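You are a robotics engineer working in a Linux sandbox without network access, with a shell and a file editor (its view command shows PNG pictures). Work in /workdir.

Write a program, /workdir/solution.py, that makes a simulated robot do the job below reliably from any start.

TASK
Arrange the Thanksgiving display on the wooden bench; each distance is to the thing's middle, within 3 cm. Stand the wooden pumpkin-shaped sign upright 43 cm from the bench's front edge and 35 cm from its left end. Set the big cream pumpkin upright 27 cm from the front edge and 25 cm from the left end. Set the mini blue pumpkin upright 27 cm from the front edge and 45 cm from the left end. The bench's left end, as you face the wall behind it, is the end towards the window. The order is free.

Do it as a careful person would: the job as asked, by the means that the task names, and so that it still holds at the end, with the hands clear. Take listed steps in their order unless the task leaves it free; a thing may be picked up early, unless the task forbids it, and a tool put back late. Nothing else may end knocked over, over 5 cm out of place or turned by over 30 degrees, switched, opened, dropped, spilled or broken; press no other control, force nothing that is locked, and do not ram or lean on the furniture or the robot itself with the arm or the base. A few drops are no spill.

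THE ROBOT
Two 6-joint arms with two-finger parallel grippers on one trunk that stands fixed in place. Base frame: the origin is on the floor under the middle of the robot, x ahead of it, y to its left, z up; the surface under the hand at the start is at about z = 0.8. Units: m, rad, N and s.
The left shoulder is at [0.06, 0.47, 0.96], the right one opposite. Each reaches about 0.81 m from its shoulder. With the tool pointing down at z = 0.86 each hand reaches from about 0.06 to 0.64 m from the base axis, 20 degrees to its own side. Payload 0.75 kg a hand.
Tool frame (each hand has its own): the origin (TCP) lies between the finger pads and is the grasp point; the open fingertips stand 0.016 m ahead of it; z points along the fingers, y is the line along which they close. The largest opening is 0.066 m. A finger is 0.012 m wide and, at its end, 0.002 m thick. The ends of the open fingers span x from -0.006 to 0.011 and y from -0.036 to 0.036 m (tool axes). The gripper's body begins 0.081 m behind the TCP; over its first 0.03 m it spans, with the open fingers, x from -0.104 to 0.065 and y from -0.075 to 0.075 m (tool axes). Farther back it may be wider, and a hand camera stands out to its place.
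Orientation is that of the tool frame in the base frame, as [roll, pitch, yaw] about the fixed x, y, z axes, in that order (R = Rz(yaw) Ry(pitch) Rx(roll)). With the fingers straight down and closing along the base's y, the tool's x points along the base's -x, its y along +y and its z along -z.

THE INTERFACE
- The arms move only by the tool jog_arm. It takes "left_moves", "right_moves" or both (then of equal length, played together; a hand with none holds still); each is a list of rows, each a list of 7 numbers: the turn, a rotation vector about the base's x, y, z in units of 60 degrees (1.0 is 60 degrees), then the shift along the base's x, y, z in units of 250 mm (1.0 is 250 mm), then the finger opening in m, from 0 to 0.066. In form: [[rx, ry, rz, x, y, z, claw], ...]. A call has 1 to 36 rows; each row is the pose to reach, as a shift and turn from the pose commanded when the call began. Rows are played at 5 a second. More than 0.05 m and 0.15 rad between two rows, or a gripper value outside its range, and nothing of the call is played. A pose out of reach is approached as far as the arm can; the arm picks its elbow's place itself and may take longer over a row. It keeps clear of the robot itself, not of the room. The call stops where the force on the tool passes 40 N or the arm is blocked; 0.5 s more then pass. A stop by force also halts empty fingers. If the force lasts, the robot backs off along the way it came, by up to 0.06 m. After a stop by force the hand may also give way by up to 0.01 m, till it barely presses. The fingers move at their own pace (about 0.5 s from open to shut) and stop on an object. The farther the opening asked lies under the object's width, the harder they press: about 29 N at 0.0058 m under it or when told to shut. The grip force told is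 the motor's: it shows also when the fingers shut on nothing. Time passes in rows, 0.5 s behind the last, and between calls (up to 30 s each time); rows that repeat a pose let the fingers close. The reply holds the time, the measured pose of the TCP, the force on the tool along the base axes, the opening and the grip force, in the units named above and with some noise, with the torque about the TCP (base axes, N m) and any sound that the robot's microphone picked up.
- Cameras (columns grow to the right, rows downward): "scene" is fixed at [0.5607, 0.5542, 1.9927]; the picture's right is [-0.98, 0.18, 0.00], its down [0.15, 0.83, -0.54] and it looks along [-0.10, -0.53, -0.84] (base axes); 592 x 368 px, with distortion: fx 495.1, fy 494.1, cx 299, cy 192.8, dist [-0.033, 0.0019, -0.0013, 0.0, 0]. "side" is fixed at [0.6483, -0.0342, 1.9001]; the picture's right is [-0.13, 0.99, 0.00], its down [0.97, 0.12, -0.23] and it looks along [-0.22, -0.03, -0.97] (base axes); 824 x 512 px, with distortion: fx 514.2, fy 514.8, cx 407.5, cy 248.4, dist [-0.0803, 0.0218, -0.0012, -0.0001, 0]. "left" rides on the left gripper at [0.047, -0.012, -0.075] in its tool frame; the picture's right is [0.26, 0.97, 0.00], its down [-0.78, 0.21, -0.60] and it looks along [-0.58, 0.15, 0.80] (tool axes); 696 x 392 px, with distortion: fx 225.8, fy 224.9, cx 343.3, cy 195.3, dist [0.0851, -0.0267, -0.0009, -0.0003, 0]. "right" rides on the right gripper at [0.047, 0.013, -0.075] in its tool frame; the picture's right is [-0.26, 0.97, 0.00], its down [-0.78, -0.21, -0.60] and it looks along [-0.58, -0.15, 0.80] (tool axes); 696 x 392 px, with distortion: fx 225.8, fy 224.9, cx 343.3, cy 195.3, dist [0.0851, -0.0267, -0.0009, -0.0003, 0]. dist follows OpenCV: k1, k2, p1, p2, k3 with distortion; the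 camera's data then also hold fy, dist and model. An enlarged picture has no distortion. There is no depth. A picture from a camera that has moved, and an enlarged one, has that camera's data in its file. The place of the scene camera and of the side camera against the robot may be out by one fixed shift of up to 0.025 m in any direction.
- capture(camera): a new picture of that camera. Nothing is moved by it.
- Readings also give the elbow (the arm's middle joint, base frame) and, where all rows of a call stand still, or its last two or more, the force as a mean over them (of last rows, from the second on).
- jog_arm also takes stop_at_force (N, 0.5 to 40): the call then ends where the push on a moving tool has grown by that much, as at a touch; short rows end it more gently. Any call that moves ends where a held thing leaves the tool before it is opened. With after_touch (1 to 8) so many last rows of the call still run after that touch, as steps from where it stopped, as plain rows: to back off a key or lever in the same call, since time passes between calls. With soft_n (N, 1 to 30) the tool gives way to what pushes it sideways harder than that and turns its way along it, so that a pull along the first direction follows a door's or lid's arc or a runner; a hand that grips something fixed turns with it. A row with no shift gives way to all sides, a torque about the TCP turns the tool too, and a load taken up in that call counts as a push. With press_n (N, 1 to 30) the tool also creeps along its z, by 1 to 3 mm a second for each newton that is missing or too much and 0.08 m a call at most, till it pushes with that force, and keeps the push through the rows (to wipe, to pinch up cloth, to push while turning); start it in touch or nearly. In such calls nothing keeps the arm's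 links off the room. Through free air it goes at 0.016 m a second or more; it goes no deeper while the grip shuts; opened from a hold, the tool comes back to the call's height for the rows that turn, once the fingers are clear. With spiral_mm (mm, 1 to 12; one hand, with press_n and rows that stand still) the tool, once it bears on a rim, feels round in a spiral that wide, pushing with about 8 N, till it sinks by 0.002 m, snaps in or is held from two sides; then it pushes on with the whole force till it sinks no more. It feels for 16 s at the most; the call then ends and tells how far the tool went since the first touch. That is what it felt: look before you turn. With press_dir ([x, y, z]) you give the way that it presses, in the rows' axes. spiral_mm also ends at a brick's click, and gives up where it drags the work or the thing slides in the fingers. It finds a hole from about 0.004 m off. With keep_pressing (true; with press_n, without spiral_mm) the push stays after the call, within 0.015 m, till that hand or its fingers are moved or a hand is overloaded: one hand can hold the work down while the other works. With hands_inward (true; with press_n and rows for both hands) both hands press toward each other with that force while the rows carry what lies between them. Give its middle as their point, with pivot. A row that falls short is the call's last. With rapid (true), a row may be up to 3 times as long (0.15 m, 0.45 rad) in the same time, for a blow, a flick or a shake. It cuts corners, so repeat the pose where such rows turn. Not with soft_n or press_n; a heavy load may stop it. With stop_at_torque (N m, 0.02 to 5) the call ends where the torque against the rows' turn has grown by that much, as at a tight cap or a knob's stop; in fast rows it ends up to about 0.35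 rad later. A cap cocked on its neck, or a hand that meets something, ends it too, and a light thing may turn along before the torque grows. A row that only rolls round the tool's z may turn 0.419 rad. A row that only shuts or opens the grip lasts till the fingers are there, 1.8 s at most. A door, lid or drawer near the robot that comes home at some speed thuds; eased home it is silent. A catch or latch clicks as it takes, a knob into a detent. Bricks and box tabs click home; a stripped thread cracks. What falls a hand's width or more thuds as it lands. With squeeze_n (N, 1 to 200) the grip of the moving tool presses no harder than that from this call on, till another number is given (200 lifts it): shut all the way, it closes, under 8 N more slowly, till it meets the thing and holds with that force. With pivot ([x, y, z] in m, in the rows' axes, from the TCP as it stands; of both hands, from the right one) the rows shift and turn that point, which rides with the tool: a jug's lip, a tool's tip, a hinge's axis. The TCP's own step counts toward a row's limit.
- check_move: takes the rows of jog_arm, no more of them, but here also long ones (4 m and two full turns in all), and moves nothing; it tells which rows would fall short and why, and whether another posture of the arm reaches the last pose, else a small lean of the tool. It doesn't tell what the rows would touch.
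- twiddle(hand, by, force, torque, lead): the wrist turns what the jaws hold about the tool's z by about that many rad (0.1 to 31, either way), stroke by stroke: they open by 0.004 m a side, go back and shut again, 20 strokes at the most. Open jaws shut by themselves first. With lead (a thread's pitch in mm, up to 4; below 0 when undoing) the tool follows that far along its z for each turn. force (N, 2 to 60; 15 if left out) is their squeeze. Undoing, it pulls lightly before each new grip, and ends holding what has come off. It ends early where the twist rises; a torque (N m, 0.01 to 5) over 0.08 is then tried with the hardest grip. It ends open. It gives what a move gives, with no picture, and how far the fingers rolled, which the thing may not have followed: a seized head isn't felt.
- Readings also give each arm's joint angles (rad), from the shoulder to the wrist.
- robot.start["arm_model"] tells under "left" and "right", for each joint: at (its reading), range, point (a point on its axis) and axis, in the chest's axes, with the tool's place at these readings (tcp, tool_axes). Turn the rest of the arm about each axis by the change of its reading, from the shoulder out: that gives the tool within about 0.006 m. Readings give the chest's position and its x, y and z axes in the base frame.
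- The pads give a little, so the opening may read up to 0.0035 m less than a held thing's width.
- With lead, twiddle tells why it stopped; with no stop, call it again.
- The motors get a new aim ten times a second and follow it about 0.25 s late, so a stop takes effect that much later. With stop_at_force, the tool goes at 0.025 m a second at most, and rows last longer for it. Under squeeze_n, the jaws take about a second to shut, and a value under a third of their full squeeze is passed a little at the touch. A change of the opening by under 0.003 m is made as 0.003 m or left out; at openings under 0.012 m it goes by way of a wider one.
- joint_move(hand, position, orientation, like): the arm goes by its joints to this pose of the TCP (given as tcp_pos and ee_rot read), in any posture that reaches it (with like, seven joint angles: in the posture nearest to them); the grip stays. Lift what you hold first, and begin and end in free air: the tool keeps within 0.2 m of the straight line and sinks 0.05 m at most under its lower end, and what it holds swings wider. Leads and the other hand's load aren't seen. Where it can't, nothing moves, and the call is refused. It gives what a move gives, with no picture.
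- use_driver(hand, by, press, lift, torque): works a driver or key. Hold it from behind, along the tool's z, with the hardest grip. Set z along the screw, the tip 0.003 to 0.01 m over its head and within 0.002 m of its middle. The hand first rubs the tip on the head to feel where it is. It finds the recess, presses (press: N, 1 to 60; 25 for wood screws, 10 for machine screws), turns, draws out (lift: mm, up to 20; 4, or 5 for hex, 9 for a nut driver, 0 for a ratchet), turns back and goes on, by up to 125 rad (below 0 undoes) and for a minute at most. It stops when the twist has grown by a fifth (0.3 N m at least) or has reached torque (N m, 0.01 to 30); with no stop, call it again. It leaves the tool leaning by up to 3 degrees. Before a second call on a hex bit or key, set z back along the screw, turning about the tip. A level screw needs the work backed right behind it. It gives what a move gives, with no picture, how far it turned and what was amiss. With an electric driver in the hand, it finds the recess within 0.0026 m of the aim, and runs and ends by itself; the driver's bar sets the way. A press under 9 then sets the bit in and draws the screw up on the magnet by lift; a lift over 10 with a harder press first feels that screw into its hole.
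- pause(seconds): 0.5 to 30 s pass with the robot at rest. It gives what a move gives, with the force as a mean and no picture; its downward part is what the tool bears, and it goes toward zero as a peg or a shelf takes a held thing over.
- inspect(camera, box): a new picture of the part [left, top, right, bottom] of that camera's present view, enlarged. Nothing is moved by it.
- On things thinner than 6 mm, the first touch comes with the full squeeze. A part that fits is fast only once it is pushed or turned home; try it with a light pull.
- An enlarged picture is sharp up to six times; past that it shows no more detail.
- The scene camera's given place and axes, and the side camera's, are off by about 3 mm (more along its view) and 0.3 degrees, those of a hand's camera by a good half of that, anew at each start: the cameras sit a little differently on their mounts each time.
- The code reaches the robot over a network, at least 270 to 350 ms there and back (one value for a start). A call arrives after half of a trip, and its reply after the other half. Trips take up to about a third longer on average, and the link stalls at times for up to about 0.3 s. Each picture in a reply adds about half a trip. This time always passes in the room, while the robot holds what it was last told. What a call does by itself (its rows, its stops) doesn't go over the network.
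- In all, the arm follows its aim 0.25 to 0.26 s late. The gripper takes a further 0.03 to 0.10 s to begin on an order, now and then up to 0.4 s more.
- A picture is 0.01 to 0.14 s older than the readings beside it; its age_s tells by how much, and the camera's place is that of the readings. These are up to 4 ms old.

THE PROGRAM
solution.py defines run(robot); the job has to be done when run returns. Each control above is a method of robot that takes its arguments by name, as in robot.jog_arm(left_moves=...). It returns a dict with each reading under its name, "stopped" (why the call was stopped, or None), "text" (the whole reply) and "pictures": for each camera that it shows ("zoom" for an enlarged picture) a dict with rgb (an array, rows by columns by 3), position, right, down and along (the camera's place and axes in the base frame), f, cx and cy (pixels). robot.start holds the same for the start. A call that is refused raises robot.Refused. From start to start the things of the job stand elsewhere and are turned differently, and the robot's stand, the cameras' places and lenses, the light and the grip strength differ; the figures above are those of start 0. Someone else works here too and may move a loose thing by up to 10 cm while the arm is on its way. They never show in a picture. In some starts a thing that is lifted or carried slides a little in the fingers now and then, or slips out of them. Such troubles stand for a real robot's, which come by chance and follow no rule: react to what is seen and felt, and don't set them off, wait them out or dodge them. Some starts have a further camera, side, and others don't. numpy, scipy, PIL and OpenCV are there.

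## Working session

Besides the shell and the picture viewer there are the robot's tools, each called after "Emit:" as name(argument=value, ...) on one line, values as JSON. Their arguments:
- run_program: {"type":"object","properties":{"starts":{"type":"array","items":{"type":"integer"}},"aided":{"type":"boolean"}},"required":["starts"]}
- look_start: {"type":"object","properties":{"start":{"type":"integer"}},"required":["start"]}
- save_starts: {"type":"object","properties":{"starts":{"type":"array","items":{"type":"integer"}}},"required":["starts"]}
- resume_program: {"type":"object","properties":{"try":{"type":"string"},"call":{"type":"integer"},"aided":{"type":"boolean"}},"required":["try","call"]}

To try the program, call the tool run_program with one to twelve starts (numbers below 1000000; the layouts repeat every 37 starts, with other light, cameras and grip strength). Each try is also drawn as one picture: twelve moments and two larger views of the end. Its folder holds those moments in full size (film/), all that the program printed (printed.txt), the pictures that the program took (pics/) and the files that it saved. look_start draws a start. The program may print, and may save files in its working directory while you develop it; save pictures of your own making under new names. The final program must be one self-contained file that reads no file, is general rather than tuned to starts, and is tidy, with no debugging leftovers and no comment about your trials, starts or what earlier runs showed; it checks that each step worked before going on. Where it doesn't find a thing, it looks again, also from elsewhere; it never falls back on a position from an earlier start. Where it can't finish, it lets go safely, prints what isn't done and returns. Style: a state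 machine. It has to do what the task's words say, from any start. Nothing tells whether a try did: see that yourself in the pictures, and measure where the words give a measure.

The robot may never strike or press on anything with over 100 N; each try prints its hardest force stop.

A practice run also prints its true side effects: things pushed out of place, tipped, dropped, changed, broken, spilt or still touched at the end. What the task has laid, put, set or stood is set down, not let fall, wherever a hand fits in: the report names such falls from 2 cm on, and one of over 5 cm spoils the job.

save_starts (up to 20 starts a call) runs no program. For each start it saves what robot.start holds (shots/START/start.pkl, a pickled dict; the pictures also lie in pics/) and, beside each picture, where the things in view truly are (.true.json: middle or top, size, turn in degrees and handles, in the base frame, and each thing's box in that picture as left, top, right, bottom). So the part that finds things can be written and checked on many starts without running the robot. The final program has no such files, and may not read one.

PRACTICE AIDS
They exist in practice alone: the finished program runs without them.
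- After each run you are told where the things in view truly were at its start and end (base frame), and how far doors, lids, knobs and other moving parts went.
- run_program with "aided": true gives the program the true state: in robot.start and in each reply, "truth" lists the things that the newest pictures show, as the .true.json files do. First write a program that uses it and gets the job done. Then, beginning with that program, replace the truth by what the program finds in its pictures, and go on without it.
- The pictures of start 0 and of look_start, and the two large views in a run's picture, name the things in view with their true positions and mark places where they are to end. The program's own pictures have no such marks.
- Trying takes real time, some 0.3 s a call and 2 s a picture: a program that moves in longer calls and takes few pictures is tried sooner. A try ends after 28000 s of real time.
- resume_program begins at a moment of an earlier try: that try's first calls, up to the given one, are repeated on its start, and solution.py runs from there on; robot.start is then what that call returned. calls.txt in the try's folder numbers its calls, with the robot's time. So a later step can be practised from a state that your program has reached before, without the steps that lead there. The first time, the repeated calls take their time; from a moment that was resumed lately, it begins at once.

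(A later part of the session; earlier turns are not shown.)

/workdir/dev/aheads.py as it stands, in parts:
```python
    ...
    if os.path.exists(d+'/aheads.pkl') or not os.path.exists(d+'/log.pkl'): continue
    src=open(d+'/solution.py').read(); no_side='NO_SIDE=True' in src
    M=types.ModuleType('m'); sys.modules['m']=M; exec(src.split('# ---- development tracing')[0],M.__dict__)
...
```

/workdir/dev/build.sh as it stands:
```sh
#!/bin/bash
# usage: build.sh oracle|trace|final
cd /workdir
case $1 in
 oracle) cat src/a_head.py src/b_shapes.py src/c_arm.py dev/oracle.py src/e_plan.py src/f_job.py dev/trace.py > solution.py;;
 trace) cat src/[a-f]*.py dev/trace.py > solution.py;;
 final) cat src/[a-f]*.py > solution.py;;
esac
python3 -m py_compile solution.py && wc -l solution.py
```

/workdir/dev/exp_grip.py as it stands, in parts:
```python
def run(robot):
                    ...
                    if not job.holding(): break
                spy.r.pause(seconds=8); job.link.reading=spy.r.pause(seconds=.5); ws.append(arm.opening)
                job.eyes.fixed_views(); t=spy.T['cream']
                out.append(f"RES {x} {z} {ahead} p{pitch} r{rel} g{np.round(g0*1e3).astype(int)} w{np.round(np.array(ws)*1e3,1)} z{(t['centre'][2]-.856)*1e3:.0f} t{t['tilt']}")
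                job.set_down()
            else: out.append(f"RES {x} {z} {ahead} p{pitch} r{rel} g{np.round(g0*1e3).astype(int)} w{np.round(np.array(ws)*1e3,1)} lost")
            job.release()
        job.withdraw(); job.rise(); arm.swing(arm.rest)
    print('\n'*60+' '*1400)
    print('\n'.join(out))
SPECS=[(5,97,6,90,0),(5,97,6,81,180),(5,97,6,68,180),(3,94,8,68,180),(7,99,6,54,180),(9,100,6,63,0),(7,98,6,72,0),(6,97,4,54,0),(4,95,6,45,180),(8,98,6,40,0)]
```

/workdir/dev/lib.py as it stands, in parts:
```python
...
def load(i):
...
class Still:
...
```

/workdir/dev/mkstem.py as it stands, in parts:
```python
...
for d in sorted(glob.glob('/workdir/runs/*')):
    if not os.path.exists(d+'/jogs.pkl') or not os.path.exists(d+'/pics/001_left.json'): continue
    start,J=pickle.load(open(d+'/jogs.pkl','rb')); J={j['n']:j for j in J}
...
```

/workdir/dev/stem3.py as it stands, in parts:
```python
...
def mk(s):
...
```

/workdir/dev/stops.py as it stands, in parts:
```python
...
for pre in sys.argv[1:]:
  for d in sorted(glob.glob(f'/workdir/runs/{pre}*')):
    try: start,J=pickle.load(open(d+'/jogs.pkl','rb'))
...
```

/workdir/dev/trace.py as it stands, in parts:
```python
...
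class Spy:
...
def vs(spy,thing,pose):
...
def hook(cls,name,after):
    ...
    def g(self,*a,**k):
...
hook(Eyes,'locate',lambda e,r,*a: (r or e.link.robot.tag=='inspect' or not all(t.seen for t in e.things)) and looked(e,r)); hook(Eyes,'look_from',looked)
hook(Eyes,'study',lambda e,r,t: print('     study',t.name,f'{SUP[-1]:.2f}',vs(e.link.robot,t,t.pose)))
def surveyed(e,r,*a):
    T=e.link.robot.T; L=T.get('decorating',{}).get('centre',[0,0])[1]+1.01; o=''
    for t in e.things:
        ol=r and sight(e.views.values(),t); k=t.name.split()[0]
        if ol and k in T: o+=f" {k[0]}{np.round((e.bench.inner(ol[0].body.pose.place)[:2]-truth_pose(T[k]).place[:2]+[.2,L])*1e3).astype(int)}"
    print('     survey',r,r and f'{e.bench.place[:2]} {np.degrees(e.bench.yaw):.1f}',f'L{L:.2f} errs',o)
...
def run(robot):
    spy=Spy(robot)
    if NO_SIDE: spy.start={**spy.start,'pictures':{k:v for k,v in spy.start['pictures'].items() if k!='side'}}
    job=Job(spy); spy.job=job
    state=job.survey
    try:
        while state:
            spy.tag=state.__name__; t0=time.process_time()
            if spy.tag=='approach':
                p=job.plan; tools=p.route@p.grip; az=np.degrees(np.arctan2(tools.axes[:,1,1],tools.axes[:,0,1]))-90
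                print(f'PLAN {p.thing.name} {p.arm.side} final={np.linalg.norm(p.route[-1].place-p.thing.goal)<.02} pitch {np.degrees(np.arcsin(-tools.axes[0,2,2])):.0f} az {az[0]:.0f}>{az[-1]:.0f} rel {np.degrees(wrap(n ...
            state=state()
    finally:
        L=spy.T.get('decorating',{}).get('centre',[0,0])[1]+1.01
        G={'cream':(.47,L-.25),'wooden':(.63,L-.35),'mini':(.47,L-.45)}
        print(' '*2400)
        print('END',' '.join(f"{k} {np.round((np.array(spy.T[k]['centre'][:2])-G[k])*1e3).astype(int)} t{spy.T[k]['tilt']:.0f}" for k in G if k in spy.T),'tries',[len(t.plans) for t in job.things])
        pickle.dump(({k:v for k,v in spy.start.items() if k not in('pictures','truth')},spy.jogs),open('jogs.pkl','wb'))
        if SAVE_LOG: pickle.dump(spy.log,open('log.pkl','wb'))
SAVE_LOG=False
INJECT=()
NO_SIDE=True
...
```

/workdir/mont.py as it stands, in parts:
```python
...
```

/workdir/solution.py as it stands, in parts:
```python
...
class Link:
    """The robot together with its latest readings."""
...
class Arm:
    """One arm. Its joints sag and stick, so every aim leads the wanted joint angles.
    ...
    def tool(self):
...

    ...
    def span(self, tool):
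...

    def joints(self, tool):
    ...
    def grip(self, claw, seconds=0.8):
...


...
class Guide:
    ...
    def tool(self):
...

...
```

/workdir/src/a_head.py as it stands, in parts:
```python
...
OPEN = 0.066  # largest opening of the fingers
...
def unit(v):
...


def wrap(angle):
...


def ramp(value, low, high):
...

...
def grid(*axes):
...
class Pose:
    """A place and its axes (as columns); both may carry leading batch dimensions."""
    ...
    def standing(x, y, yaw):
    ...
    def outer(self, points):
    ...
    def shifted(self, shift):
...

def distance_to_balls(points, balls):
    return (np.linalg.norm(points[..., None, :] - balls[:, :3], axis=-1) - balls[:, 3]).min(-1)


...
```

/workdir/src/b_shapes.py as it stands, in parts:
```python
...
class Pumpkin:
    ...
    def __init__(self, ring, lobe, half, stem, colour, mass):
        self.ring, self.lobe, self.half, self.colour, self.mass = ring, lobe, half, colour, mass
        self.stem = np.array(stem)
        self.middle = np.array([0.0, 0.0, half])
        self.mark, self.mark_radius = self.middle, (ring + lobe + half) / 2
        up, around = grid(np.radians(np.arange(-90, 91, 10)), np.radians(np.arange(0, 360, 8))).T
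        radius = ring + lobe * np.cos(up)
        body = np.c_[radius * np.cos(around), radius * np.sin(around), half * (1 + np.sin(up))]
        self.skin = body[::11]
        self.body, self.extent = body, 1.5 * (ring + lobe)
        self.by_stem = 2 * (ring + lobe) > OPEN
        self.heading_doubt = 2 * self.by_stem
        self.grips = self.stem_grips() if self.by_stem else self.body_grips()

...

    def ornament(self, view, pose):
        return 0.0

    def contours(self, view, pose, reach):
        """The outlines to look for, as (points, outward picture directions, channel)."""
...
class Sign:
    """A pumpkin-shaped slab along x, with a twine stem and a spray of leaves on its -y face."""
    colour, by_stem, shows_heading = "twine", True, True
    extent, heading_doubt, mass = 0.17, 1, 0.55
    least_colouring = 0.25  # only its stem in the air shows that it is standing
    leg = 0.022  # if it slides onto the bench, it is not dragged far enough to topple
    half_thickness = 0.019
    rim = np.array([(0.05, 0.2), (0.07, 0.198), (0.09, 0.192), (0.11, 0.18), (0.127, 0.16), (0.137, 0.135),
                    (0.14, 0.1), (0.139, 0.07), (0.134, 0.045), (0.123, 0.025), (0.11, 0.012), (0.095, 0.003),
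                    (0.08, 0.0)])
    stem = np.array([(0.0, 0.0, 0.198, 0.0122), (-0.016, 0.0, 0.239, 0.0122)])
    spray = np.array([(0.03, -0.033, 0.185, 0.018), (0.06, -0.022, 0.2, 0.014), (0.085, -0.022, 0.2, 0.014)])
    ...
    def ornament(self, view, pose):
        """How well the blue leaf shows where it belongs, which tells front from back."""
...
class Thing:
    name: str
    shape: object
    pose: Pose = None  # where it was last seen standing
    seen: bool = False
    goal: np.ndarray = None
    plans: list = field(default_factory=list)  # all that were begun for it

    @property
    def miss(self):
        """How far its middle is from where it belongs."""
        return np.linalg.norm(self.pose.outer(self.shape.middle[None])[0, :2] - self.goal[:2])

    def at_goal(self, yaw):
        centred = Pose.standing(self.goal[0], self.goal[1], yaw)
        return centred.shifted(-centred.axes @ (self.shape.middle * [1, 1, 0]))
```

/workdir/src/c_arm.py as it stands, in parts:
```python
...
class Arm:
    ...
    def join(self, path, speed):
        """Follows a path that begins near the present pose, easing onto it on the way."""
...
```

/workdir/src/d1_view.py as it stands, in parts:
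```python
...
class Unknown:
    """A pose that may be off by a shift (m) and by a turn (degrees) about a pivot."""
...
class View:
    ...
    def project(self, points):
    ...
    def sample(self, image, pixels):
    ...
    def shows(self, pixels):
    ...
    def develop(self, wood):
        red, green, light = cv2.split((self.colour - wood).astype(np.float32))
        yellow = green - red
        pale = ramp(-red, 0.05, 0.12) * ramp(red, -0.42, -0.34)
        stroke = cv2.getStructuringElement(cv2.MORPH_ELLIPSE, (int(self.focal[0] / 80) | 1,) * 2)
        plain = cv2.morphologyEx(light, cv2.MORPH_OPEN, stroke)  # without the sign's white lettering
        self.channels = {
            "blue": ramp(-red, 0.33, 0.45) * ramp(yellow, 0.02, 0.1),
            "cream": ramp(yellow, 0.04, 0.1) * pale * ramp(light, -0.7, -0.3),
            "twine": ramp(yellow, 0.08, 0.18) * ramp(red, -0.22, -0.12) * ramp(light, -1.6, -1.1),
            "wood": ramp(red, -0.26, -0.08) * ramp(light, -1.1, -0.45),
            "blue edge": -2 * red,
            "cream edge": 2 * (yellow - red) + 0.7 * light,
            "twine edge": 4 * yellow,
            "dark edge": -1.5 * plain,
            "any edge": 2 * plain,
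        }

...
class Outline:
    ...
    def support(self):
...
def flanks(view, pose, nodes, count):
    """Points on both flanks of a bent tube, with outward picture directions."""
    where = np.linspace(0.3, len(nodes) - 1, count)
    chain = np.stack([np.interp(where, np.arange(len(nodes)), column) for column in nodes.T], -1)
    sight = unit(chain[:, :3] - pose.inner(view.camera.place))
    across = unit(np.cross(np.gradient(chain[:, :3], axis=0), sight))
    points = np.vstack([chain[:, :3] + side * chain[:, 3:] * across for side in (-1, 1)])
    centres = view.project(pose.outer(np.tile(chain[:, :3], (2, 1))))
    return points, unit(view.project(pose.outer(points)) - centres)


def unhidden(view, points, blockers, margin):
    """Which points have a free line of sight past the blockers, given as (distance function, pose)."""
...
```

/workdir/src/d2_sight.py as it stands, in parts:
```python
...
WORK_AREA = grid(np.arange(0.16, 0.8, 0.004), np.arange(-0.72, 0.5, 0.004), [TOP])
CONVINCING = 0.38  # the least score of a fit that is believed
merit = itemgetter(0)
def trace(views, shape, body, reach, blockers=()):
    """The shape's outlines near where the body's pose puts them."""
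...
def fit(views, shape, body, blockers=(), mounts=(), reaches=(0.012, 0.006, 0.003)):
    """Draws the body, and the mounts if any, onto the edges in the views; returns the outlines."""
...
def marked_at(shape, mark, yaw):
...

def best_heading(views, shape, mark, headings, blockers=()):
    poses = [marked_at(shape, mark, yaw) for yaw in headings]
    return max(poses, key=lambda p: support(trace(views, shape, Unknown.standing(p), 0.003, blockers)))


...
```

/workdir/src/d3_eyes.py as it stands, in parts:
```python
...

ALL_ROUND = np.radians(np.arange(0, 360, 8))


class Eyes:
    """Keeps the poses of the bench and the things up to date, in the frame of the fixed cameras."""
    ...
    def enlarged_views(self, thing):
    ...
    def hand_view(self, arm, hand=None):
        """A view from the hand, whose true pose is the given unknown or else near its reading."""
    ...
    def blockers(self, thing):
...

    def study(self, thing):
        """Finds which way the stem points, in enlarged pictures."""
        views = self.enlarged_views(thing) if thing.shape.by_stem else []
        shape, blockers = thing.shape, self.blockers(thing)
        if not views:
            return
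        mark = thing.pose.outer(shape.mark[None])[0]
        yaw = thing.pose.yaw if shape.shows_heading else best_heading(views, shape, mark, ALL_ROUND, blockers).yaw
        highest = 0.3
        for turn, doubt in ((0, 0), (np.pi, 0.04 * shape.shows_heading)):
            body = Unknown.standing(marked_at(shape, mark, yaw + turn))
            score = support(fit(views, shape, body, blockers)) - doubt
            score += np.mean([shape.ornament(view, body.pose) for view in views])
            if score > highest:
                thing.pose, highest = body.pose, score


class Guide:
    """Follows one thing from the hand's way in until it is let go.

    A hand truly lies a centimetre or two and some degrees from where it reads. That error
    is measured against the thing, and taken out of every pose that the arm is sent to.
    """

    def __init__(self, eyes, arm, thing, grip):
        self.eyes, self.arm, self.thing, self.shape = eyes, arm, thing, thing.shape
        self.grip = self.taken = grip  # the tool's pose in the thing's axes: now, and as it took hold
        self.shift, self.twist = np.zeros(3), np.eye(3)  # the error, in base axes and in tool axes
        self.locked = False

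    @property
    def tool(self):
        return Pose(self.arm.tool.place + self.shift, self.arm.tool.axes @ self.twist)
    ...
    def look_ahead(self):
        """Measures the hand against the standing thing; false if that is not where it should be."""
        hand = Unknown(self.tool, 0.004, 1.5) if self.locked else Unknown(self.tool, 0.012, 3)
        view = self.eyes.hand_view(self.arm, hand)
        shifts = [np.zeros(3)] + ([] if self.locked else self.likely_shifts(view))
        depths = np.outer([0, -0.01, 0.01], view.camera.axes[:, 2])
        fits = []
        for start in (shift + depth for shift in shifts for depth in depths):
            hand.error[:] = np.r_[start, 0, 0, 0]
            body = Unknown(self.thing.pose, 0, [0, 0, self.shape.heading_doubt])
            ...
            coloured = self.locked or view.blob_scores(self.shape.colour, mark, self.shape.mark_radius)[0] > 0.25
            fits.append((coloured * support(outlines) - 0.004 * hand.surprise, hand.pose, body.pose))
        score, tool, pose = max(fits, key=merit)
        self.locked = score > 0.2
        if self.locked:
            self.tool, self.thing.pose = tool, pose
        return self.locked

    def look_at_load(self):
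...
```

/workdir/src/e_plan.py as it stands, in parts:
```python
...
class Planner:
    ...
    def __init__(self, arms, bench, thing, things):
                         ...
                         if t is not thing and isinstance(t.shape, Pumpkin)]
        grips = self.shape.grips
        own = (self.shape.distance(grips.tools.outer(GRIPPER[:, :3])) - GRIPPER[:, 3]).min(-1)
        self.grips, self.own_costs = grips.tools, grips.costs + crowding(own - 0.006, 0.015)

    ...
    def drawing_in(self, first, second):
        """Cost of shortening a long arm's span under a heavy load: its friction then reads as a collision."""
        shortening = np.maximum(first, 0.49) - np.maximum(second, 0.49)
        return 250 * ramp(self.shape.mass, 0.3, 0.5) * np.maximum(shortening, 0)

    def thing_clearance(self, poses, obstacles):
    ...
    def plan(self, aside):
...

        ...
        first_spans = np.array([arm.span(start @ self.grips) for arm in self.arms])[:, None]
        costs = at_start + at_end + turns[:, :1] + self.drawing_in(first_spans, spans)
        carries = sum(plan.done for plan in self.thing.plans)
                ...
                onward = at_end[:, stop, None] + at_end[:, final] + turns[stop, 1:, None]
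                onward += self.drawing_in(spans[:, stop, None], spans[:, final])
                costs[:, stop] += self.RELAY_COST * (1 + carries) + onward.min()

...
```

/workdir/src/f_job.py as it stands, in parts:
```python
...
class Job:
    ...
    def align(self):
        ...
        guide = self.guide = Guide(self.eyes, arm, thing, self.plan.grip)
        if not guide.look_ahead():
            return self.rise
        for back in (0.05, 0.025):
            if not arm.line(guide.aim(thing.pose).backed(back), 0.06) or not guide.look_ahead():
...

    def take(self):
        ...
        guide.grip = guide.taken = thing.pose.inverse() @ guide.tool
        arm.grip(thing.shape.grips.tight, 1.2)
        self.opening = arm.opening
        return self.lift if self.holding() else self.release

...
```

View /workdir/pics/stem1.png

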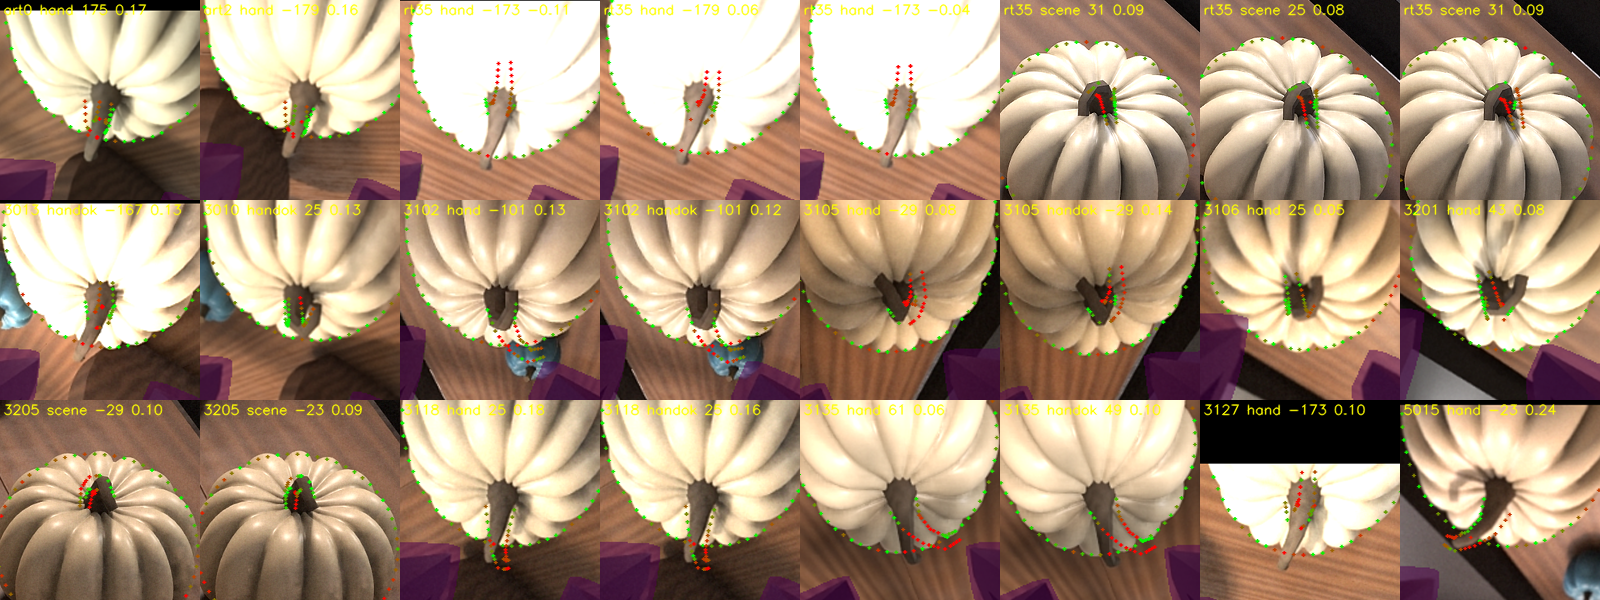

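```bash
cd /workdir/dev && cat > picks.py <<'E'
from lib import *
# sign carries: span at pick-up and at the end, force stops, and how it ended
rows=[]
for pre in sys.argv[1:]:
  for d in sorted(glob.glob(f'/workdir/runs/{pre}*')):
    try: start,J=pickle.load(open(d+'/jogs.pkl','rb'))
    except Exception: continue
    if 'INJECT=()' not in open(d+'/solution.py').read() and 'INJECT' in open(d+'/solution.py').read(): continue
    cur=None
    for j in J:
        a=Arm(Link(Still(j['r'])),j['side']); s=float(a.span(a.tool))
        if j['tag']=='lift' and j['thing'].startswith('wooden'):
            q=np.degrees(a.joints(a.tool))
            cur=dict(run=d[14:],side=j['side'][0],s0=s,s1=s,stops=[],n=0,level=False,at=a.tool.place[:2],q=q,pitch=np.degrees(np.arcsin(-a.tool.axes[2,2]))); rows.append(cur)
        if cur and j['tag'] in('lift','carry','level'):
            cur['s1']=s; cur['n']+=1; cur['level']|=j['tag']=='level'
            if 'passed' in (j['r']['stopped'] or ''): cur['stops'].append((cur['n'],round(s,3)))
        if j['tag']=='release': cur=None
for lo,hi in zip([0,.48,.5,.51,.52,.53,.54,.55],[.48,.5,.51,.52,.53,.54,.55,.7]):
  for side in 'lr':
    s=[r for r in rows if lo<=r['s0']<hi and r['side']==side]
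    print(side,lo,len(s),'with stops',sum(bool(r['stops']) for r in s),'stops',sum(len(r['stops']) for r in s),'levelled',sum(r['level'] for r in s))
np.set_printoptions(precision=2)
for r in rows:
    if r['stops']: print(r['run'],r['side'],f"{r['s0']:.3f}>{r['s1']:.3f} pitch {r['pitch']:.0f}",r['at'],r['q'].round(),r['n'],r['stops'])
E
python3 picks.py 028 029 032 036
```

```text
l 0 1 with stops 0 stops 0 levelled 0
r 0 17 with stops 1 stops 2 levelled 1
l 0.48 8 with stops 1 stops 1 levelled 3
r 0.48 13 with stops 1 stops 1 levelled 0
l 0.5 5 with stops 0 stops 0 levelled 0
r 0.5 3 with stops 0 stops 0 levelled 0
l 0.51 3 with stops 0 stops 0 levelled 1
r 0.51 4 with stops 0 stops 0 levelled 0
l 0.52 11 with stops 1 stops 1 levelled 1
r 0.52 5 with stops 1 stops 1 levelled 0
l 0.53 4 with stops 0 stops 0 levelled 1
r 0.53 1 with stops 0 stops 0 levelled 0
l 0.54 10 with stops 4 stops 18 levelled 2
r 0.54 4 with stops 0 stops 0 levelled 1
l 0.55 0 with stops 0 stops 0 levelled 0
r 0.55 0 with stops 0 stops 0 levelled 0
028_start3121 l 0.525>0.564 pitch 21 [ 0.43 -0.06] [-67. -46.  60.  73.  44. -70.] 16 [(9, 0.533)]
029_start3127 r 0.498>0.578 pitch 32 [ 0.59 -0.14] [ 38. -55.  70. -43.  26.  43.] 19 [(18, 0.571)]
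032_start4010 r 0.529>0.522 pitch 33 [ 0.58 -0.05] [ 43. -48.  58. -29.  26.  21.] 11 [(2, 0.525)]
032_start4013 l 0.544>0.563 pitch 25 [0.56 0.  ] [-51. -42.  52.  61.  33. -56.] 11 [(3, 0.543), (4, 0.541)]
036_start5000 r 0.462>0.572 pitch 33 [ 0.61 -0.41] [ 18. -64.  81. -59.  42.  97.] 27 [(25, 0.57), (27, 0.572)]
036_start5012 l 0.546>0.538 pitch 30 [ 0.49 -0.04] [-42. -43.  51. -50.  38.  77.] 12 [(2, 0.542), (3, 0.54), (4, 0.541), (6, 0.541), (7, 0.538), (8, 0.538), (10, 0.538), (12, 0.538)]
036_start5012 l 0.545>0.476 pitch 29 [ 0.51 -0.04] [-42. -44.  52. -47.  33.  72.] 13 [(3, 0.534), (5, 0.534), (6, 0.533), (7, 0.53), (9, 0.532), (10, 0.52), (11, 0.513)]
036_start5012 l 0.500>0.535 pitch 28 [ 0.46 -0.01] [-41. -53.  69. -63.  34.  97.] 11 [(11, 0.535)]
036_start5030 l 0.542>0.556 pitch 24 [0.61 0.05] [-43. -42.  53.  56.  25. -48.] 10 [(4, 0.541)]
```

```bash
cd /workdir/dev && cat plantest.py; ls ../src; wc -l ../src/*
```

```text
import sys,time,pickle,numpy as np
sys.path.insert(0,'/workdir'); sys.path.insert(0,'/workdir/dev')
import geo
src=''.join(open(f'/workdir/src/{n}.py').read() for n in ('a_head','b_shapes','c_arm','e_plan')); exec(src)
def truth_pose(t):
    k=t['name'].split()[0]; yaw=np.radians(t['yaw']+{'cream':90,'mini':30,'wooden':0}[k]); P=Pose.standing(t['centre'][0],t['centre'][1],yaw)
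    return P.shifted(P.axes@[0,.013,0]) if k=='wooden' else P
rng=np.random.default_rng(0); shake=float(sys.argv[3]) if len(sys.argv)>3 else 0
for i in range(int(sys.argv[1]),int(sys.argv[2])):
    st,T,B=geo.load(i)
    class R: start=st
    link=Link(R); arms=[Arm(link,'left'),Arm(link,'right')]
    bench=Pose.standing(.2,T['decorating']['centre'][1]+1.01,0.)
    things=[Thing(n,SHAPES[n],truth_pose(T[n.split()[0]]),True,bench.outer(np.array([[a,-b,0]]))[0]) for n,(a,b) in PLACES.items()]
    out=f'{i} L{bench.place[1]:.2f}'; t0=time.time()
    for step in range(8):
        todo=[t for t in things if t.miss>.01]
        if not todo: break
        for t in todo:
            P=Planner(arms,bench,t,things); p=P.plan(False)
            if p: break
        if not p: out+=' NOPLAN '+str([(t.name,t.pose.place.round(2)) for t in todo]); break
        tools=p.route@p.grip; z=tools.axes[:,:,2]; az=np.degrees(np.arctan2(tools.axes[:,1,1],tools.axes[:,0,1]))-90
        D=np.linalg.norm(p.arm.wrist(tools),axis=1); q=p.arm.joints(tools)
        out+=f' |{t.name[0]}{p.arm.side[0].upper()}{"" if np.linalg.norm(p.route[-1].place-t.goal)<.02 else "*"} p{np.degrees(np.arcsin(-z[0,2])):.0f} a{az[0]:.0f}>{az[-1]:.0f} D{D.max()*100:.0f} w{q[:,4].min():.1f} c{P.thing_clearance(p.route,P.others).min()*1e3:.0f}/{P.hand_clearance(p.arm,tools).min()*1e3:.0f}'+(f' y{np.degrees(p.route[-1].yaw):.0f} ({p.route[0].place[0]*100:.0f},{p.route[0].place[1]*100:.0f})>({p.route[-1].place[0]*100:.0f},{p.route[-1].place[1]*100:.0f}) D{D[0]*1e3:.0f}>{D[-1]*1e3:.0f} in{np.maximum(-np.diff(np.maximum(D,.49)),0).sum()*1e3:.0f}' if t.name[0]=='w' else '')
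        t.pose=p.route[-1]; p.done=True; t.plans.append(p)
    print(out,f'{time.time()-t0:.0f}s',flush=True)
a_head.py
b_shapes.py
c_arm.py
d1_view.py
d2_sight.py
d3_eyes.py
e_plan.py
f_job.py
  133 ../src/a_head.py
  163 ../src/b_shapes.py
  199 ../src/c_arm.py
  236 ../src/d1_view.py
  117 ../src/d2_sight.py
  227 ../src/d3_eyes.py
  153 ../src/e_plan.py
  249 ../src/f_job.py
 1477 total
```

```bash
cd /workdir/dev && (python3 plantest.py 0 19 > /tmp/p0a.txt & python3 plantest.py 19 37 > /tmp/p0b.txt; wait) && cd .. && python3 - <<'E'
p='src/e_plan.py'; s=open(p).read()
s=s.replace('''        return 250 * ramp(self.shape.mass, 0.3, 0.5) * np.maximum(shortening, 0)
''','''        return 250 * self.heaviness * np.maximum(shortening, 0)

    def hauling(self, first, last):
        """The same for a whole carry, in which the lift and the levelling also draw the arm in a little."""
        return self.drawing_in(first, last) + 4 * self.heaviness * ramp(first, 0.52, 0.55)
''')
s=s.replace('''        grips = self.shape.grips
        own =''','''        self.heaviness = ramp(self.shape.mass, 0.3, 0.5)
        grips = self.shape.grips
        own =''')
s=s.replace("turns[:, :1] + self.drawing_in(first_spans, spans)","turns[:, :1] + self.hauling(first_spans, spans)")
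s=s.replace("onward += self.drawing_in(spans[:, stop, None], spans[:, final])","onward += self.hauling(spans[:, stop, None], spans[:, final])")
open(p,'w').write(s)
E
cd dev; (python3 plantest.py 0 19 > /tmp/p1a.txt & python3 plantest.py 19 37 > /tmp/p1b.txt; wait); python3 - <<'E'
import re
for a,b in zip(open('/tmp/p0a.txt').readlines()+open('/tmp/p0b.txt').readlines(),open('/tmp/p1a.txt').readlines()+open('/tmp/p1b.txt').readlines()):
    f=lambda l:' '.join(p for p in l.split(' |') if p[0]=='w' or 'NOPLAN' in p)
    if f(a)!=f(b): print(a.split(' |')[0],'\n  old',f(a),'\n  new',f(b))
    else: print(a.split(' |')[0],'same',re.findall(r'(w[LR]).*?D(\d+)>',f(a)))
E
```

```text
Still running in the background as job /tmp/bash_jobs.1000/7b97d820051e (pid 13660).
```

```bash
cat /tmp/bash_jobs.1000/7b97d820051e/stdout /tmp/bash_jobs.1000/7b97d820051e/stderr | cut -c1-260
```

```text
0 L0.37 same [('wR', '498'), ('wL', '501')]
1 L0.47 same [('wR', '517'), ('wL', '516')]
2 L0.37 
  old wR* p32 a45>60 D54 w0.4 c41/130 y15 (65,-16)>(56,0) D515>537 in0 wL p20 a-25>-25 D55 w0.4 c46/86 y15 (56,0)>(63,3) D531>551 in0 
  new wR* p32 a33>8 D53 w0.3 c39/129 y-25 (65,-16)>(40,0) D514>527 in0 wL p20 a-98>-58 D54 w0.3 c46/83 y15 (40,0)>(63,3) D448>544 in0
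3 L0.32 same [('wR', '396')]
4 L0.32 same [('wR', '488')]
5 L0.32 same [('wR', '456')]
6 L0.42 
  old wR* p38 a7>7 D48 w0.6 c51/182 y0 (61,-24)>(40,-5) D482>477 in0 wL p26 a-42>-27 D53 w0.4 c46/115 y15 (40,-5)>(63,8) D478>531 in0 
  new wR* p38 a21>21 D48 w0.4 c71/189 y0 (61,-24)>(45,-5) D474>480 in0 wL p26 a-42>-27 D53 w0.4 c46/117 y15 (45,-5)>(63,8) D501>531 in0
7 L0.32 same [('wR', '435')]
8 L0.37 same [('wR', '423'), ('wL', '518')]
9 L0.32 
  old wR* p38 a7>37 D51 w0.5 c58/184 y30 (56,-14)>(62,-15) D502>509 in1 wR p26 a-12>18 D55 w0.4 c98/141 y60 (62,-15)>(62,-2) D517>554 in0 
  new wR p32 a20>45 D57 w0.4 c57/140 y25 (56,-14)>(62,-2) D472>570 in0
10 L0.37 same [('wR', '465'), ('wL', '501')]
11 L0.37 same [('wR', '489'), ('wL', '510')]
12 L0.37 same [('wR', '518'), ('wL', '501')]
13 L0.37 same [('wR', '469'), ('wL', '510')]
14 L0.42 
  old wR* p32 a33>48 D54 w0.4 c44/135 y15 (59,-5)>(50,5) D530>537 in0 wL p26 a-27>-27 D53 w0.4 c44/114 y15 (50,5)>(63,8) D474>531 in0 
  new wR* p26 a31>31 D52 w0.4 c41/129 y0 (59,-5)>(45,5) D515>517 in1 wL p26 a-31>-21 D54 w0.5 c34/112 y10 (45,5)>(63,8) D434>537 in0
15 L0.32 same [('wR', '430')]
16 L0.37 same [('wR', '429'), ('wL', '519')]
17 L0.37 
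  old wR* p32 a33>33 D52 w0.3 c39/133 y0 (60,-13)>(50,0) D498>516 in0 wL p26 a-42>-32 D56 w0.3 c34/110 y10 (50,0)>(63,3) D490>558 in0 
  new wR* p38 a35>50 D52 w0.5 c25/135 y15 (60,-13)>(50,0) D515>518 in0 wL p20 a-25>-25 D55 w0.4 c26/101 y15 (50,0)>(63,3) D501>552 in0
18 L0.37 
  old wR* p20 a51>81 D54 w0.3 c130/229 y30 (66,-10)>(62,-15) D531>532 in3 wR p20 a-10>45 D57 w0.2 c77/157 y85 (62,-15)>(62,2) D506>567 in0 
  new wR* p26 a42>-8 D54 w0.3 c24/134 y-50 (66,-10)>(45,-5) D538>540 in3 wL p26 a-92>-27 D56 w0.3 c44/97 y15 (45,-5)>(63,3) D519>564 in0
19 L0.32 same [('wR', '503')]
20 L0.37 same [('wR', '485'), ('wL', '519')]
21 L0.37 same [('wR', '440'), ('wL', '518')]
22 L0.37 same [('wR', '498'), ('wL', '501')]
23 L0.37 same [('wR', '484'), ('wL', '510')]
24 L0.47 same [('wR', '492'), ('wL', '478')]
25 L0.32 same [('wR', '498')]
26 L0.37 same [('wR', '462'), ('wL', '519')]
27 L0.32 same [('wR', '414')]
28 L0.47 
  old wR* p38 a21>21 D52 w0.7 c34/175 y0 (48,-8)>(45,0) D476>520 in0 wL p32 a-33>-18 D53 w0.6 c46/115 y15 (45,0)>(63,13) D488>527 in0 
  new wR* p38 a21>51 D52 w0.5 c34/159 y30 (48,-8)>(45,5) D476>520 in0 wL p32 a-3>-18 D53 w0.6 c46/120 y15 (45,5)>(63,13) D517>527 in0
29 L0.37 same [('wR', '453'), ('wL', '501')]
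30 L0.37 
  old wR* p32 a33>33 D55 w0.4 c40/136 y0 (64,-13)>(56,0) D524>548 in0 wL p26 a-42>-32 D56 w0.3 c34/98 y10 (56,0)>(63,3) D524>558 in0 
  new wR* p26 a54>69 D53 w0.4 c59/139 y15 (64,-13)>(56,0) D515>530 in0 wL p20 a-36>-31 D55 w0.3 c57/89 y20 (56,0)>(63,3) D518>546 in0
31 L0.37 same [('wR', '467'), ('wL', '518')]
32 L0.47 
  old wR* p38 a35>35 D53 w0.5 c63/185 y0 (60,-13)>(50,0) D511>532 in0 wL p32 a-33>-18 D53 w0.6 c46/118 y15 (50,0)>(63,13) D516>527 in0 
  new wR* p38 a21>36 D52 w0.6 c56/184 y15 (60,-13)>(50,0) D518>525 in0 wL p32 a-42>-27 D52 w0.5 c74/115 y30 (50,0)>(62,13) D512>522 in0
33 L0.37 
  old wR* p38 a21>36 D52 w0.6 c51/121 y15 (63,-16)>(50,0) D524>525 in3 wL p20 a-25>-25 D55 w0.4 c45/84 y15 (50,0)>(63,3) D501>552 in0 
  new wR* p38 a35>50 D52 w0.5 c51/122 y15 (63,-16)>(50,0) D519>518 in4 wL p20 a-25>-25 D55 w0.4 c45/84 y15 (50,0)>(63,3) D501>552 in0
34 L0.42 same [('wR', '445'), ('wL', '477')]
35 L0.37 
  old wR* p20 a51>81 D55 w0.3 c45/146 y30 (66,-7)>(56,0) D545>542 in5 wL p20 a-21>-31 D55 w0.3 c45/91 y20 (56,0)>(63,3) D543>546 in1 
  new wR p20 a29>54 D58 w0.2 c64/144 y25 (66,-7)>(62,3) D543>576 in0
36 L0.42 
  old wR* p38 a35>50 D52 w0.4 c62/158 y15 (60,-17)>(50,0) D489>518 in0 wL p26 a-27>-27 D53 w0.4 c46/96 y15 (50,0)>(63,8) D513>531 in0 
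  new wR* p38 a7>22 D54 w0.7 c76/156 y15 (60,-17)>(50,0) D506>537 in0 wL p26 a-27>-27 D53 w0.4 c46/96 y15 (50,0)>(63,8) D513>531 in0
```

```bash
cd /workdir && python3 - <<'E'
def sub(p,*pairs):
    s=open(p).read()
    for a,b in pairs:
        assert s.count(a)==1,(p,a,s.count(a))
        s=s.replace(a,b)
    open(p,'w').write(s)
sub('src/a_head.py',('''def distance_to_balls(''','''def respaced(nodes, first, count):
    """So many nodes along a chain, from a fractional index to its end."""
    where = np.linspace(first, len(nodes) - 1, count)
    return np.stack([np.interp(where, np.arange(len(nodes)), column) for column in nodes.T], -1)


def distance_to_balls('''))
sub('src/b_shapes.py',
('''        self.by_stem = 2 * (ring + lobe) > OPEN
''','''        self.by_stem = self.curled = 2 * (ring + lobe) > OPEN
'''),
('''    def ornament(self, view, pose):
        return 0.0

''',''),
('''    colour, by_stem, shows_heading = "twine", True, True
''','''    colour, by_stem, curled, shows_heading = "twine", True, False, True
'''),
('''    plans: list = field(default_factory=list)  # all that were begun for it
''','''    plans: list = field(default_factory=list)  # all that were begun for it
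    curl_votes: list = field(default_factory=list)  # from each view of its stem since it was last gripped
'''))
sub('src/d1_view.py',
('''            "wood": ramp(red''','''            "stalk": ramp(yellow, 0.01, 0.04) * ramp(-light, -0.35, -0.08),
            "wood": ramp(red'''),
('''    where = np.linspace(0.3, len(nodes) - 1, count)
    chain = np.stack([np.interp(where, np.arange(len(nodes)), column) for column in nodes.T], -1)
''','''    chain = respaced(nodes, 0.3, count)
'''))
sub('src/d2_sight.py',
('''CONVINCING =''','''ALL_ROUND = np.radians(np.arange(0, 360, 5))
CONVINCING ='''),
('''def best_heading(views, shape, mark, headings, blockers=()):
    poses = [marked_at(shape, mark, yaw) for yaw in headings]
    return max(poses, key=lambda p: support(trace(views, shape, Unknown.standing(p), 0.003, blockers)))
''','''def curl_scores(view, shape, pose, blockers):
    """For each heading all round, what length of a pumpkin's stem then lies on a stripe of its colour."""
    chain = respaced(shape.stem, 0.6, 16)
    points = Pose.standing(pose.place[0], pose.place[1], ALL_ROUND).outer(chain[:, :3])
    pixels, scale = view.project(points), view.scale(points)[..., None]
    run = np.gradient(pixels, axis=1) / scale
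    free = unhidden(view, points.reshape(-1, 3), [(shape.body_distance, pose), *blockers], 0)
    lengths = np.linalg.norm(run, axis=-1) * free.reshape(len(points), -1) * view.shows(pixels)
    across = unit(run)[..., ::-1] * [1, -1] * (chain[:, 3:] + 0.003)
    shifts = grid(*[np.linspace(-0.004, 0.004, 9)] * 2)[:, None]
    left, middle, right = (view.sample(view.channels["stalk"], pixels + scale * (shifts[:, None] + k * across))
                           for k in (-1, 0, 1))
    stripes = ((middle - 0.4 * (left + right) - 0.4) * lengths).sum(-1)
    return (stripes - 0.6 * np.linalg.norm(shifts, axis=-1)).max(0)
'''))
s=open('src/d3_eyes.py').read()
a=s.index('    def study(self, thing):'); b=s.index('class Guide:')
s=s[:a]+'''    def curl(self, thing, views):
        """The heading of a pumpkin's stem, going by these views and the earlier ones."""
        thing.curl_votes += [curl_scores(view, thing.shape, thing.pose, self.blockers(thing)) for view in views]
        return ALL_ROUND[np.argmax(sum(thing.curl_votes))]

    def study(self, thing):
        """Finds which way the stem points, in enlarged pictures."""
        shape, pose = thing.shape, thing.pose
        views = self.enlarged_views(thing) if shape.by_stem else []
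        if shape.curled:
            thing.pose = Pose.standing(pose.place[0], pose.place[1], self.curl(thing, views))
        elif views:
            mark, highest = pose.outer(shape.mark[None])[0], 0.3
            for turn, doubt in ((0, 0), (np.pi, 0.04)):
                body = Unknown.standing(marked_at(shape, mark, pose.yaw + turn))
                score = support(fit(views, shape, body, self.blockers(thing))) - doubt
                score += np.mean([shape.ornament(view, body.pose) for view in views])
                if score > highest:
                    thing.pose, highest = body.pose, score


'''+s[b:]
open('src/d3_eyes.py','w').write(s)
sub('src/d3_eyes.py',
('''ALL_ROUND = np.radians(np.arange(0, 360, 8))


''',''),
('''        self.locked = False

''','''        self.locked = False
        self.view = None  # the hand's latest view of the standing thing

'''),
('''        view = self.eyes.hand_view(self.arm, hand)
        shifts =''','''        view = self.view = self.eyes.hand_view(self.arm, hand)
        shifts ='''),
('''0.004 * hand.surprise, hand.pose, body.pose))
        score, tool, pose = max(fits, key=merit)
        self.locked = score > 0.2
        if self.locked:
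            self.tool, self.thing.pose = tool, pose
        return self.locked
''','''0.004 * hand.surprise, hand.error.copy(), body.pose))
        score, hand.error[:], pose = max(fits, key=merit)
        self.locked = score > 0.2
        if self.locked:
            self.tool, self.thing.pose = hand.pose, pose
        return self.locked

    def curls_otherwise(self):
        """True if the hand's view shows that the grip was planned for a stem that points elsewhere."""
        return self.shape.curled and abs(wrap(self.eyes.curl(self.thing, [self.view]) - self.thing.pose.yaw)) > 0.4
'''))
sub('src/f_job.py',
('''        if not guide.look_ahead():
            return self.rise
''','''        if not guide.look_ahead() or guide.curls_otherwise():
            return self.rise
'''),
('''        arm.grip(thing.shape.grips.tight, 1.2)
''','''        thing.curl_votes.clear()
        arm.grip(thing.shape.grips.tight, 1.2)
'''))
E
dev/build.sh final && cp solution.py /tmp/v3.py && cp keep/v2.py solution.py && diff keep/v2.py /tmp/v3.py | head -150; sed -n '/^# -* eyes/,/^class Eyes/p' /tmp/v3.py; awk 'length>120' /tmp/v3.py
cat > dev/stem5.py <<'E'
from stem3 import *
rng=np.random.default_rng(1)
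for noise in (0,.002,.003):
    res={}
    for views in V:
        S={}
        for key,(v,t) in views.items():
            p=t.shifted(np.r_[rng.normal(0,noise,2),0]*(key in('scene','side'))); S[key]=curl_scores(v,shape,p,[])
        if 'side' in S and 'scene' in S: S['both']=S['side']+S['scene']
        if 'scene' in S: S['hand+scene']=S['hand']+S['scene']; S['handok+scene']=S['handok']+S['scene']
        for key,s in S.items(): res.setdefault(key,[]).append(np.degrees(wrap(ALL_ROUND[s.argmax()]-t.yaw)))
    print(noise,' | '.join(f"{key} {np.median(np.abs(e)):.0f} {(np.abs(e)>15).sum()}/{(np.abs(e)>30).sum()}/{(np.abs(e)>60).sum()}" for key,e in sorted(res.items())),flush=True)
E
cd dev && python3 stem5.py
```

```text
1505 solution.py
125a126,131
> def respaced(nodes, first, count):
>     """So many nodes along a chain, from a fractional index to its end."""
>     where = np.linspace(first, len(nodes) - 1, count)
>     return np.stack([np.interp(where, np.arange(len(nodes)), column) for column in nodes.T], -1)
> 
> 
165c171
<         self.by_stem = 2 * (ring + lobe) > OPEN
---
>         self.by_stem = self.curled = 2 * (ring + lobe) > OPEN
193,195d198
<     def ornament(self, view, pose):
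<         return 0.0
< 
208c211
<     colour, by_stem, shows_heading = "twine", True, True
---
>     colour, by_stem, curled, shows_heading = "twine", True, False, True
287a291
>     curl_votes: list = field(default_factory=list)  # from each view of its stem since it was last gripped
609a614
>             "stalk": ramp(yellow, 0.01, 0.04) * ramp(-light, -0.35, -0.08),
670,671c675
<     where = np.linspace(0.3, len(nodes) - 1, count)
<     chain = np.stack([np.interp(where, np.arange(len(nodes)), column) for column in nodes.T], -1)
---
>     chain = respaced(nodes, 0.3, count)
736a741
> ALL_ROUND = np.radians(np.arange(0, 360, 5))
775,777c780,793
< def best_heading(views, shape, mark, headings, blockers=()):
<     poses = [marked_at(shape, mark, yaw) for yaw in headings]
<     return max(poses, key=lambda p: support(trace(views, shape, Unknown.standing(p), 0.003, blockers)))
---
> def curl_scores(view, shape, pose, blockers):
>     """For each heading all round, what length of a pumpkin's stem then lies on a stripe of its colour."""
>     chain = respaced(shape.stem, 0.6, 16)
>     points = Pose.standing(pose.place[0], pose.place[1], ALL_ROUND).outer(chain[:, :3])
>     pixels, scale = view.project(points), view.scale(points)[..., None]
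>     run = np.gradient(pixels, axis=1) / scale
>     free = unhidden(view, points.reshape(-1, 3), [(shape.body_distance, pose), *blockers], 0)
>     lengths = np.linalg.norm(run, axis=-1) * free.reshape(len(points), -1) * view.shows(pixels)
>     across = unit(run)[..., ::-1] * [1, -1] * (chain[:, 3:] + 0.003)
>     shifts = grid(*[np.linspace(-0.004, 0.004, 9)] * 2)[:, None]
>     left, middle, right = (view.sample(view.channels["stalk"], pixels + scale * (shifts[:, None] + k * across))
>                            for k in (-1, 0, 1))
>     stripes = ((middle - 0.4 * (left + right) - 0.4) * lengths).sum(-1)
>     return (stripes - 0.6 * np.linalg.norm(shifts, axis=-1)).max(0)
853,855d868
< ALL_ROUND = np.radians(np.arange(0, 360, 8))
< 
< 
964a978,982
>     def curl(self, thing, views):
>         """The heading of a pumpkin's stem, going by these views and the earlier ones."""
>         thing.curl_votes += [curl_scores(view, thing.shape, thing.pose, self.blockers(thing)) for view in views]
>         return ALL_ROUND[np.argmax(sum(thing.curl_votes))]
> 
967,979c985,996
<         views = self.enlarged_views(thing) if thing.shape.by_stem else []
<         shape, blockers = thing.shape, self.blockers(thing)
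<         if not views:
<             return
<         mark = thing.pose.outer(shape.mark[None])[0]
<         yaw = thing.pose.yaw if shape.shows_heading else best_heading(views, shape, mark, ALL_ROUND, blockers).yaw
<         highest = 0.3
<         for turn, doubt in ((0, 0), (np.pi, 0.04 * shape.shows_heading)):
<             body = Unknown.standing(marked_at(shape, mark, yaw + turn))
<             score = support(fit(views, shape, body, blockers)) - doubt
<             score += np.mean([shape.ornament(view, body.pose) for view in views])
<             if score > highest:
<                 thing.pose, highest = body.pose, score
---
>         shape, pose = thing.shape, thing.pose
>         views = self.enlarged_views(thing) if shape.by_stem else []
>         if shape.curled:
>             thing.pose = Pose.standing(pose.place[0], pose.place[1], self.curl(thing, views))
>         elif views:
>             mark, highest = pose.outer(shape.mark[None])[0], 0.3
>             for turn, doubt in ((0, 0), (np.pi, 0.04)):
>                 body = Unknown.standing(marked_at(shape, mark, pose.yaw + turn))
>                 score = support(fit(views, shape, body, self.blockers(thing))) - doubt
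>                 score += np.mean([shape.ornament(view, body.pose) for view in views])
>                 if score > highest:
>                     thing.pose, highest = body.pose, score
993a1011
>         self.view = None  # the hand's latest view of the standing thing
1022c1040
<         view = self.eyes.hand_view(self.arm, hand)
---
>         view = self.view = self.eyes.hand_view(self.arm, hand)
1032,1033c1050,1051
<             fits.append((coloured * support(outlines) - 0.004 * hand.surprise, hand.pose, body.pose))
<         score, tool, pose = max(fits, key=merit)
---
>             fits.append((coloured * support(outlines) - 0.004 * hand.surprise, hand.error.copy(), body.pose))
>         score, hand.error[:], pose = max(fits, key=merit)
1036c1054
<             self.tool, self.thing.pose = tool, pose
---
>             self.tool, self.thing.pose = hand.pose, pose
1038a1057,1060
>     def curls_otherwise(self):
>         """True if the hand's view shows that the grip was planned for a stem that points elsewhere."""
>         return self.shape.curled and abs(wrap(self.eyes.curl(self.thing, [self.view]) - self.thing.pose.yaw)) > 0.4
> 
1119a1142
>         self.heaviness = ramp(self.shape.mass, 0.3, 0.5)
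1133c1156,1160
<         return 250 * ramp(self.shape.mass, 0.3, 0.5) * np.maximum(shortening, 0)
---
>         return 250 * self.heaviness * np.maximum(shortening, 0)
> 
>     def hauling(self, first, last):
>         """The same for a whole carry, in which the lift and the levelling also draw the arm in a little."""
>         return self.drawing_in(first, last) + 4 * self.heaviness * ramp(first, 0.52, 0.55)
1206c1233
<         costs = at_start + at_end + turns[:, :1] + self.drawing_in(first_spans, spans)
---
>         costs = at_start + at_end + turns[:, :1] + self.hauling(first_spans, spans)
1215c1242
<                 onward += self.drawing_in(spans[:, stop, None], spans[:, final])
---
>                 onward += self.hauling(spans[:, stop, None], spans[:, final])
1351c1378
<         if not guide.look_ahead():
---
>         if not guide.look_ahead() or guide.curls_otherwise():
1364a1392
>         thing.curl_votes.clear()
# -------------------------------------------------------------------------------- eyes

class Eyes:bash: 14013 Killed                     python3 stem5.py
```

```bash
cd /workdir/dev && cat > stem5.py <<'E'
from lib import *
exec(open('stem3.py').read().split('V=[')[0])
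rng=np.random.default_rng(1); res={}; t0=0; n=0
for r in D:
    views={k:(mk(s),Pose(*p)) for k,(s,p) in r['views'].items()}
    for noise in (0,.002,.003):
        S={}
        for key,(v,t) in views.items():
            p=t.shifted(np.r_[rng.normal(0,noise,2),0]*(key in('scene','side'))); a=time.process_time(); S[key]=curl_scores(v,shape,p,[]); t0+=time.process_time()-a; n+=1
        if 'side' in S and 'scene' in S: S['both']=S['side']+S['scene']
        if 'scene' in S: S['hand+scene']=S['hand']+S['scene']; S['handok+scene']=S['handok']+S['scene']
        for key,s in S.items(): res.setdefault(noise,{}).setdefault(key,[]).append(np.degrees(wrap(ALL_ROUND[s.argmax()]-t.yaw)))
for noise,R in res.items(): print(noise,' | '.join(f"{key} {np.median(np.abs(e)):.0f} {(np.abs(e)>15).sum()}/{(np.abs(e)>30).sum()}/{(np.abs(e)>60).sum()}" for key,e in sorted(R.items())),flush=True)
print(t0/n)
E
python3 stem5.py
```

```text
0 both 2 0/0/0 | hand 4 19/5/5 | hand+scene 3 4/0/0 | handok 4 10/4/3 | handok+scene 3 1/0/0 | scene 2 5/0/0 | side 2 3/0/0
0.002 both 2 0/0/0 | hand 4 19/5/5 | hand+scene 4 3/0/0 | handok 4 10/4/3 | handok+scene 3 2/0/0 | scene 3 5/2/0 | side 3 7/1/1
0.003 both 3 3/0/0 | hand 4 19/5/5 | hand+scene 4 4/0/0 | handok 4 10/4/3 | handok+scene 4 1/0/0 | scene 5 10/2/0 | side 4 8/0/0
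0.009572846247252683
```

```bash
cd /workdir && python3 - <<'E'
s=open('dev/trace.py').read()
s=s.replace("def surveyed(","hook(Guide,'curls_otherwise',lambda g,r: g.shape.curled and print('     curl',r,f'{np.degrees(wrap(ALL_ROUND[np.argmax(sum(g.thing.curl_votes))]-g.thing.pose.yaw)):.0f}'))\ndef surveyed(")
s=s.replace("f'{SUP[-1]:.2f}',vs(e.link.robot,t,t.pose)))","f'{SUP[-1]:.2f}',vs(e.link.robot,t,t.pose)))")
s=s.replace("print(' '*2400)","print('\\n'*2400)")
open('dev/trace.py','w').write(s)
E
dev/build.sh trace; tail -6 solution.py
```

```text
1603 solution.py
SAVE_LOG=False
INJECT=()
NO_SIDE=True
STRESS = False
if STRESS:
    Planner.drawing_in=lambda self,a,b: 0*(a-b)
```

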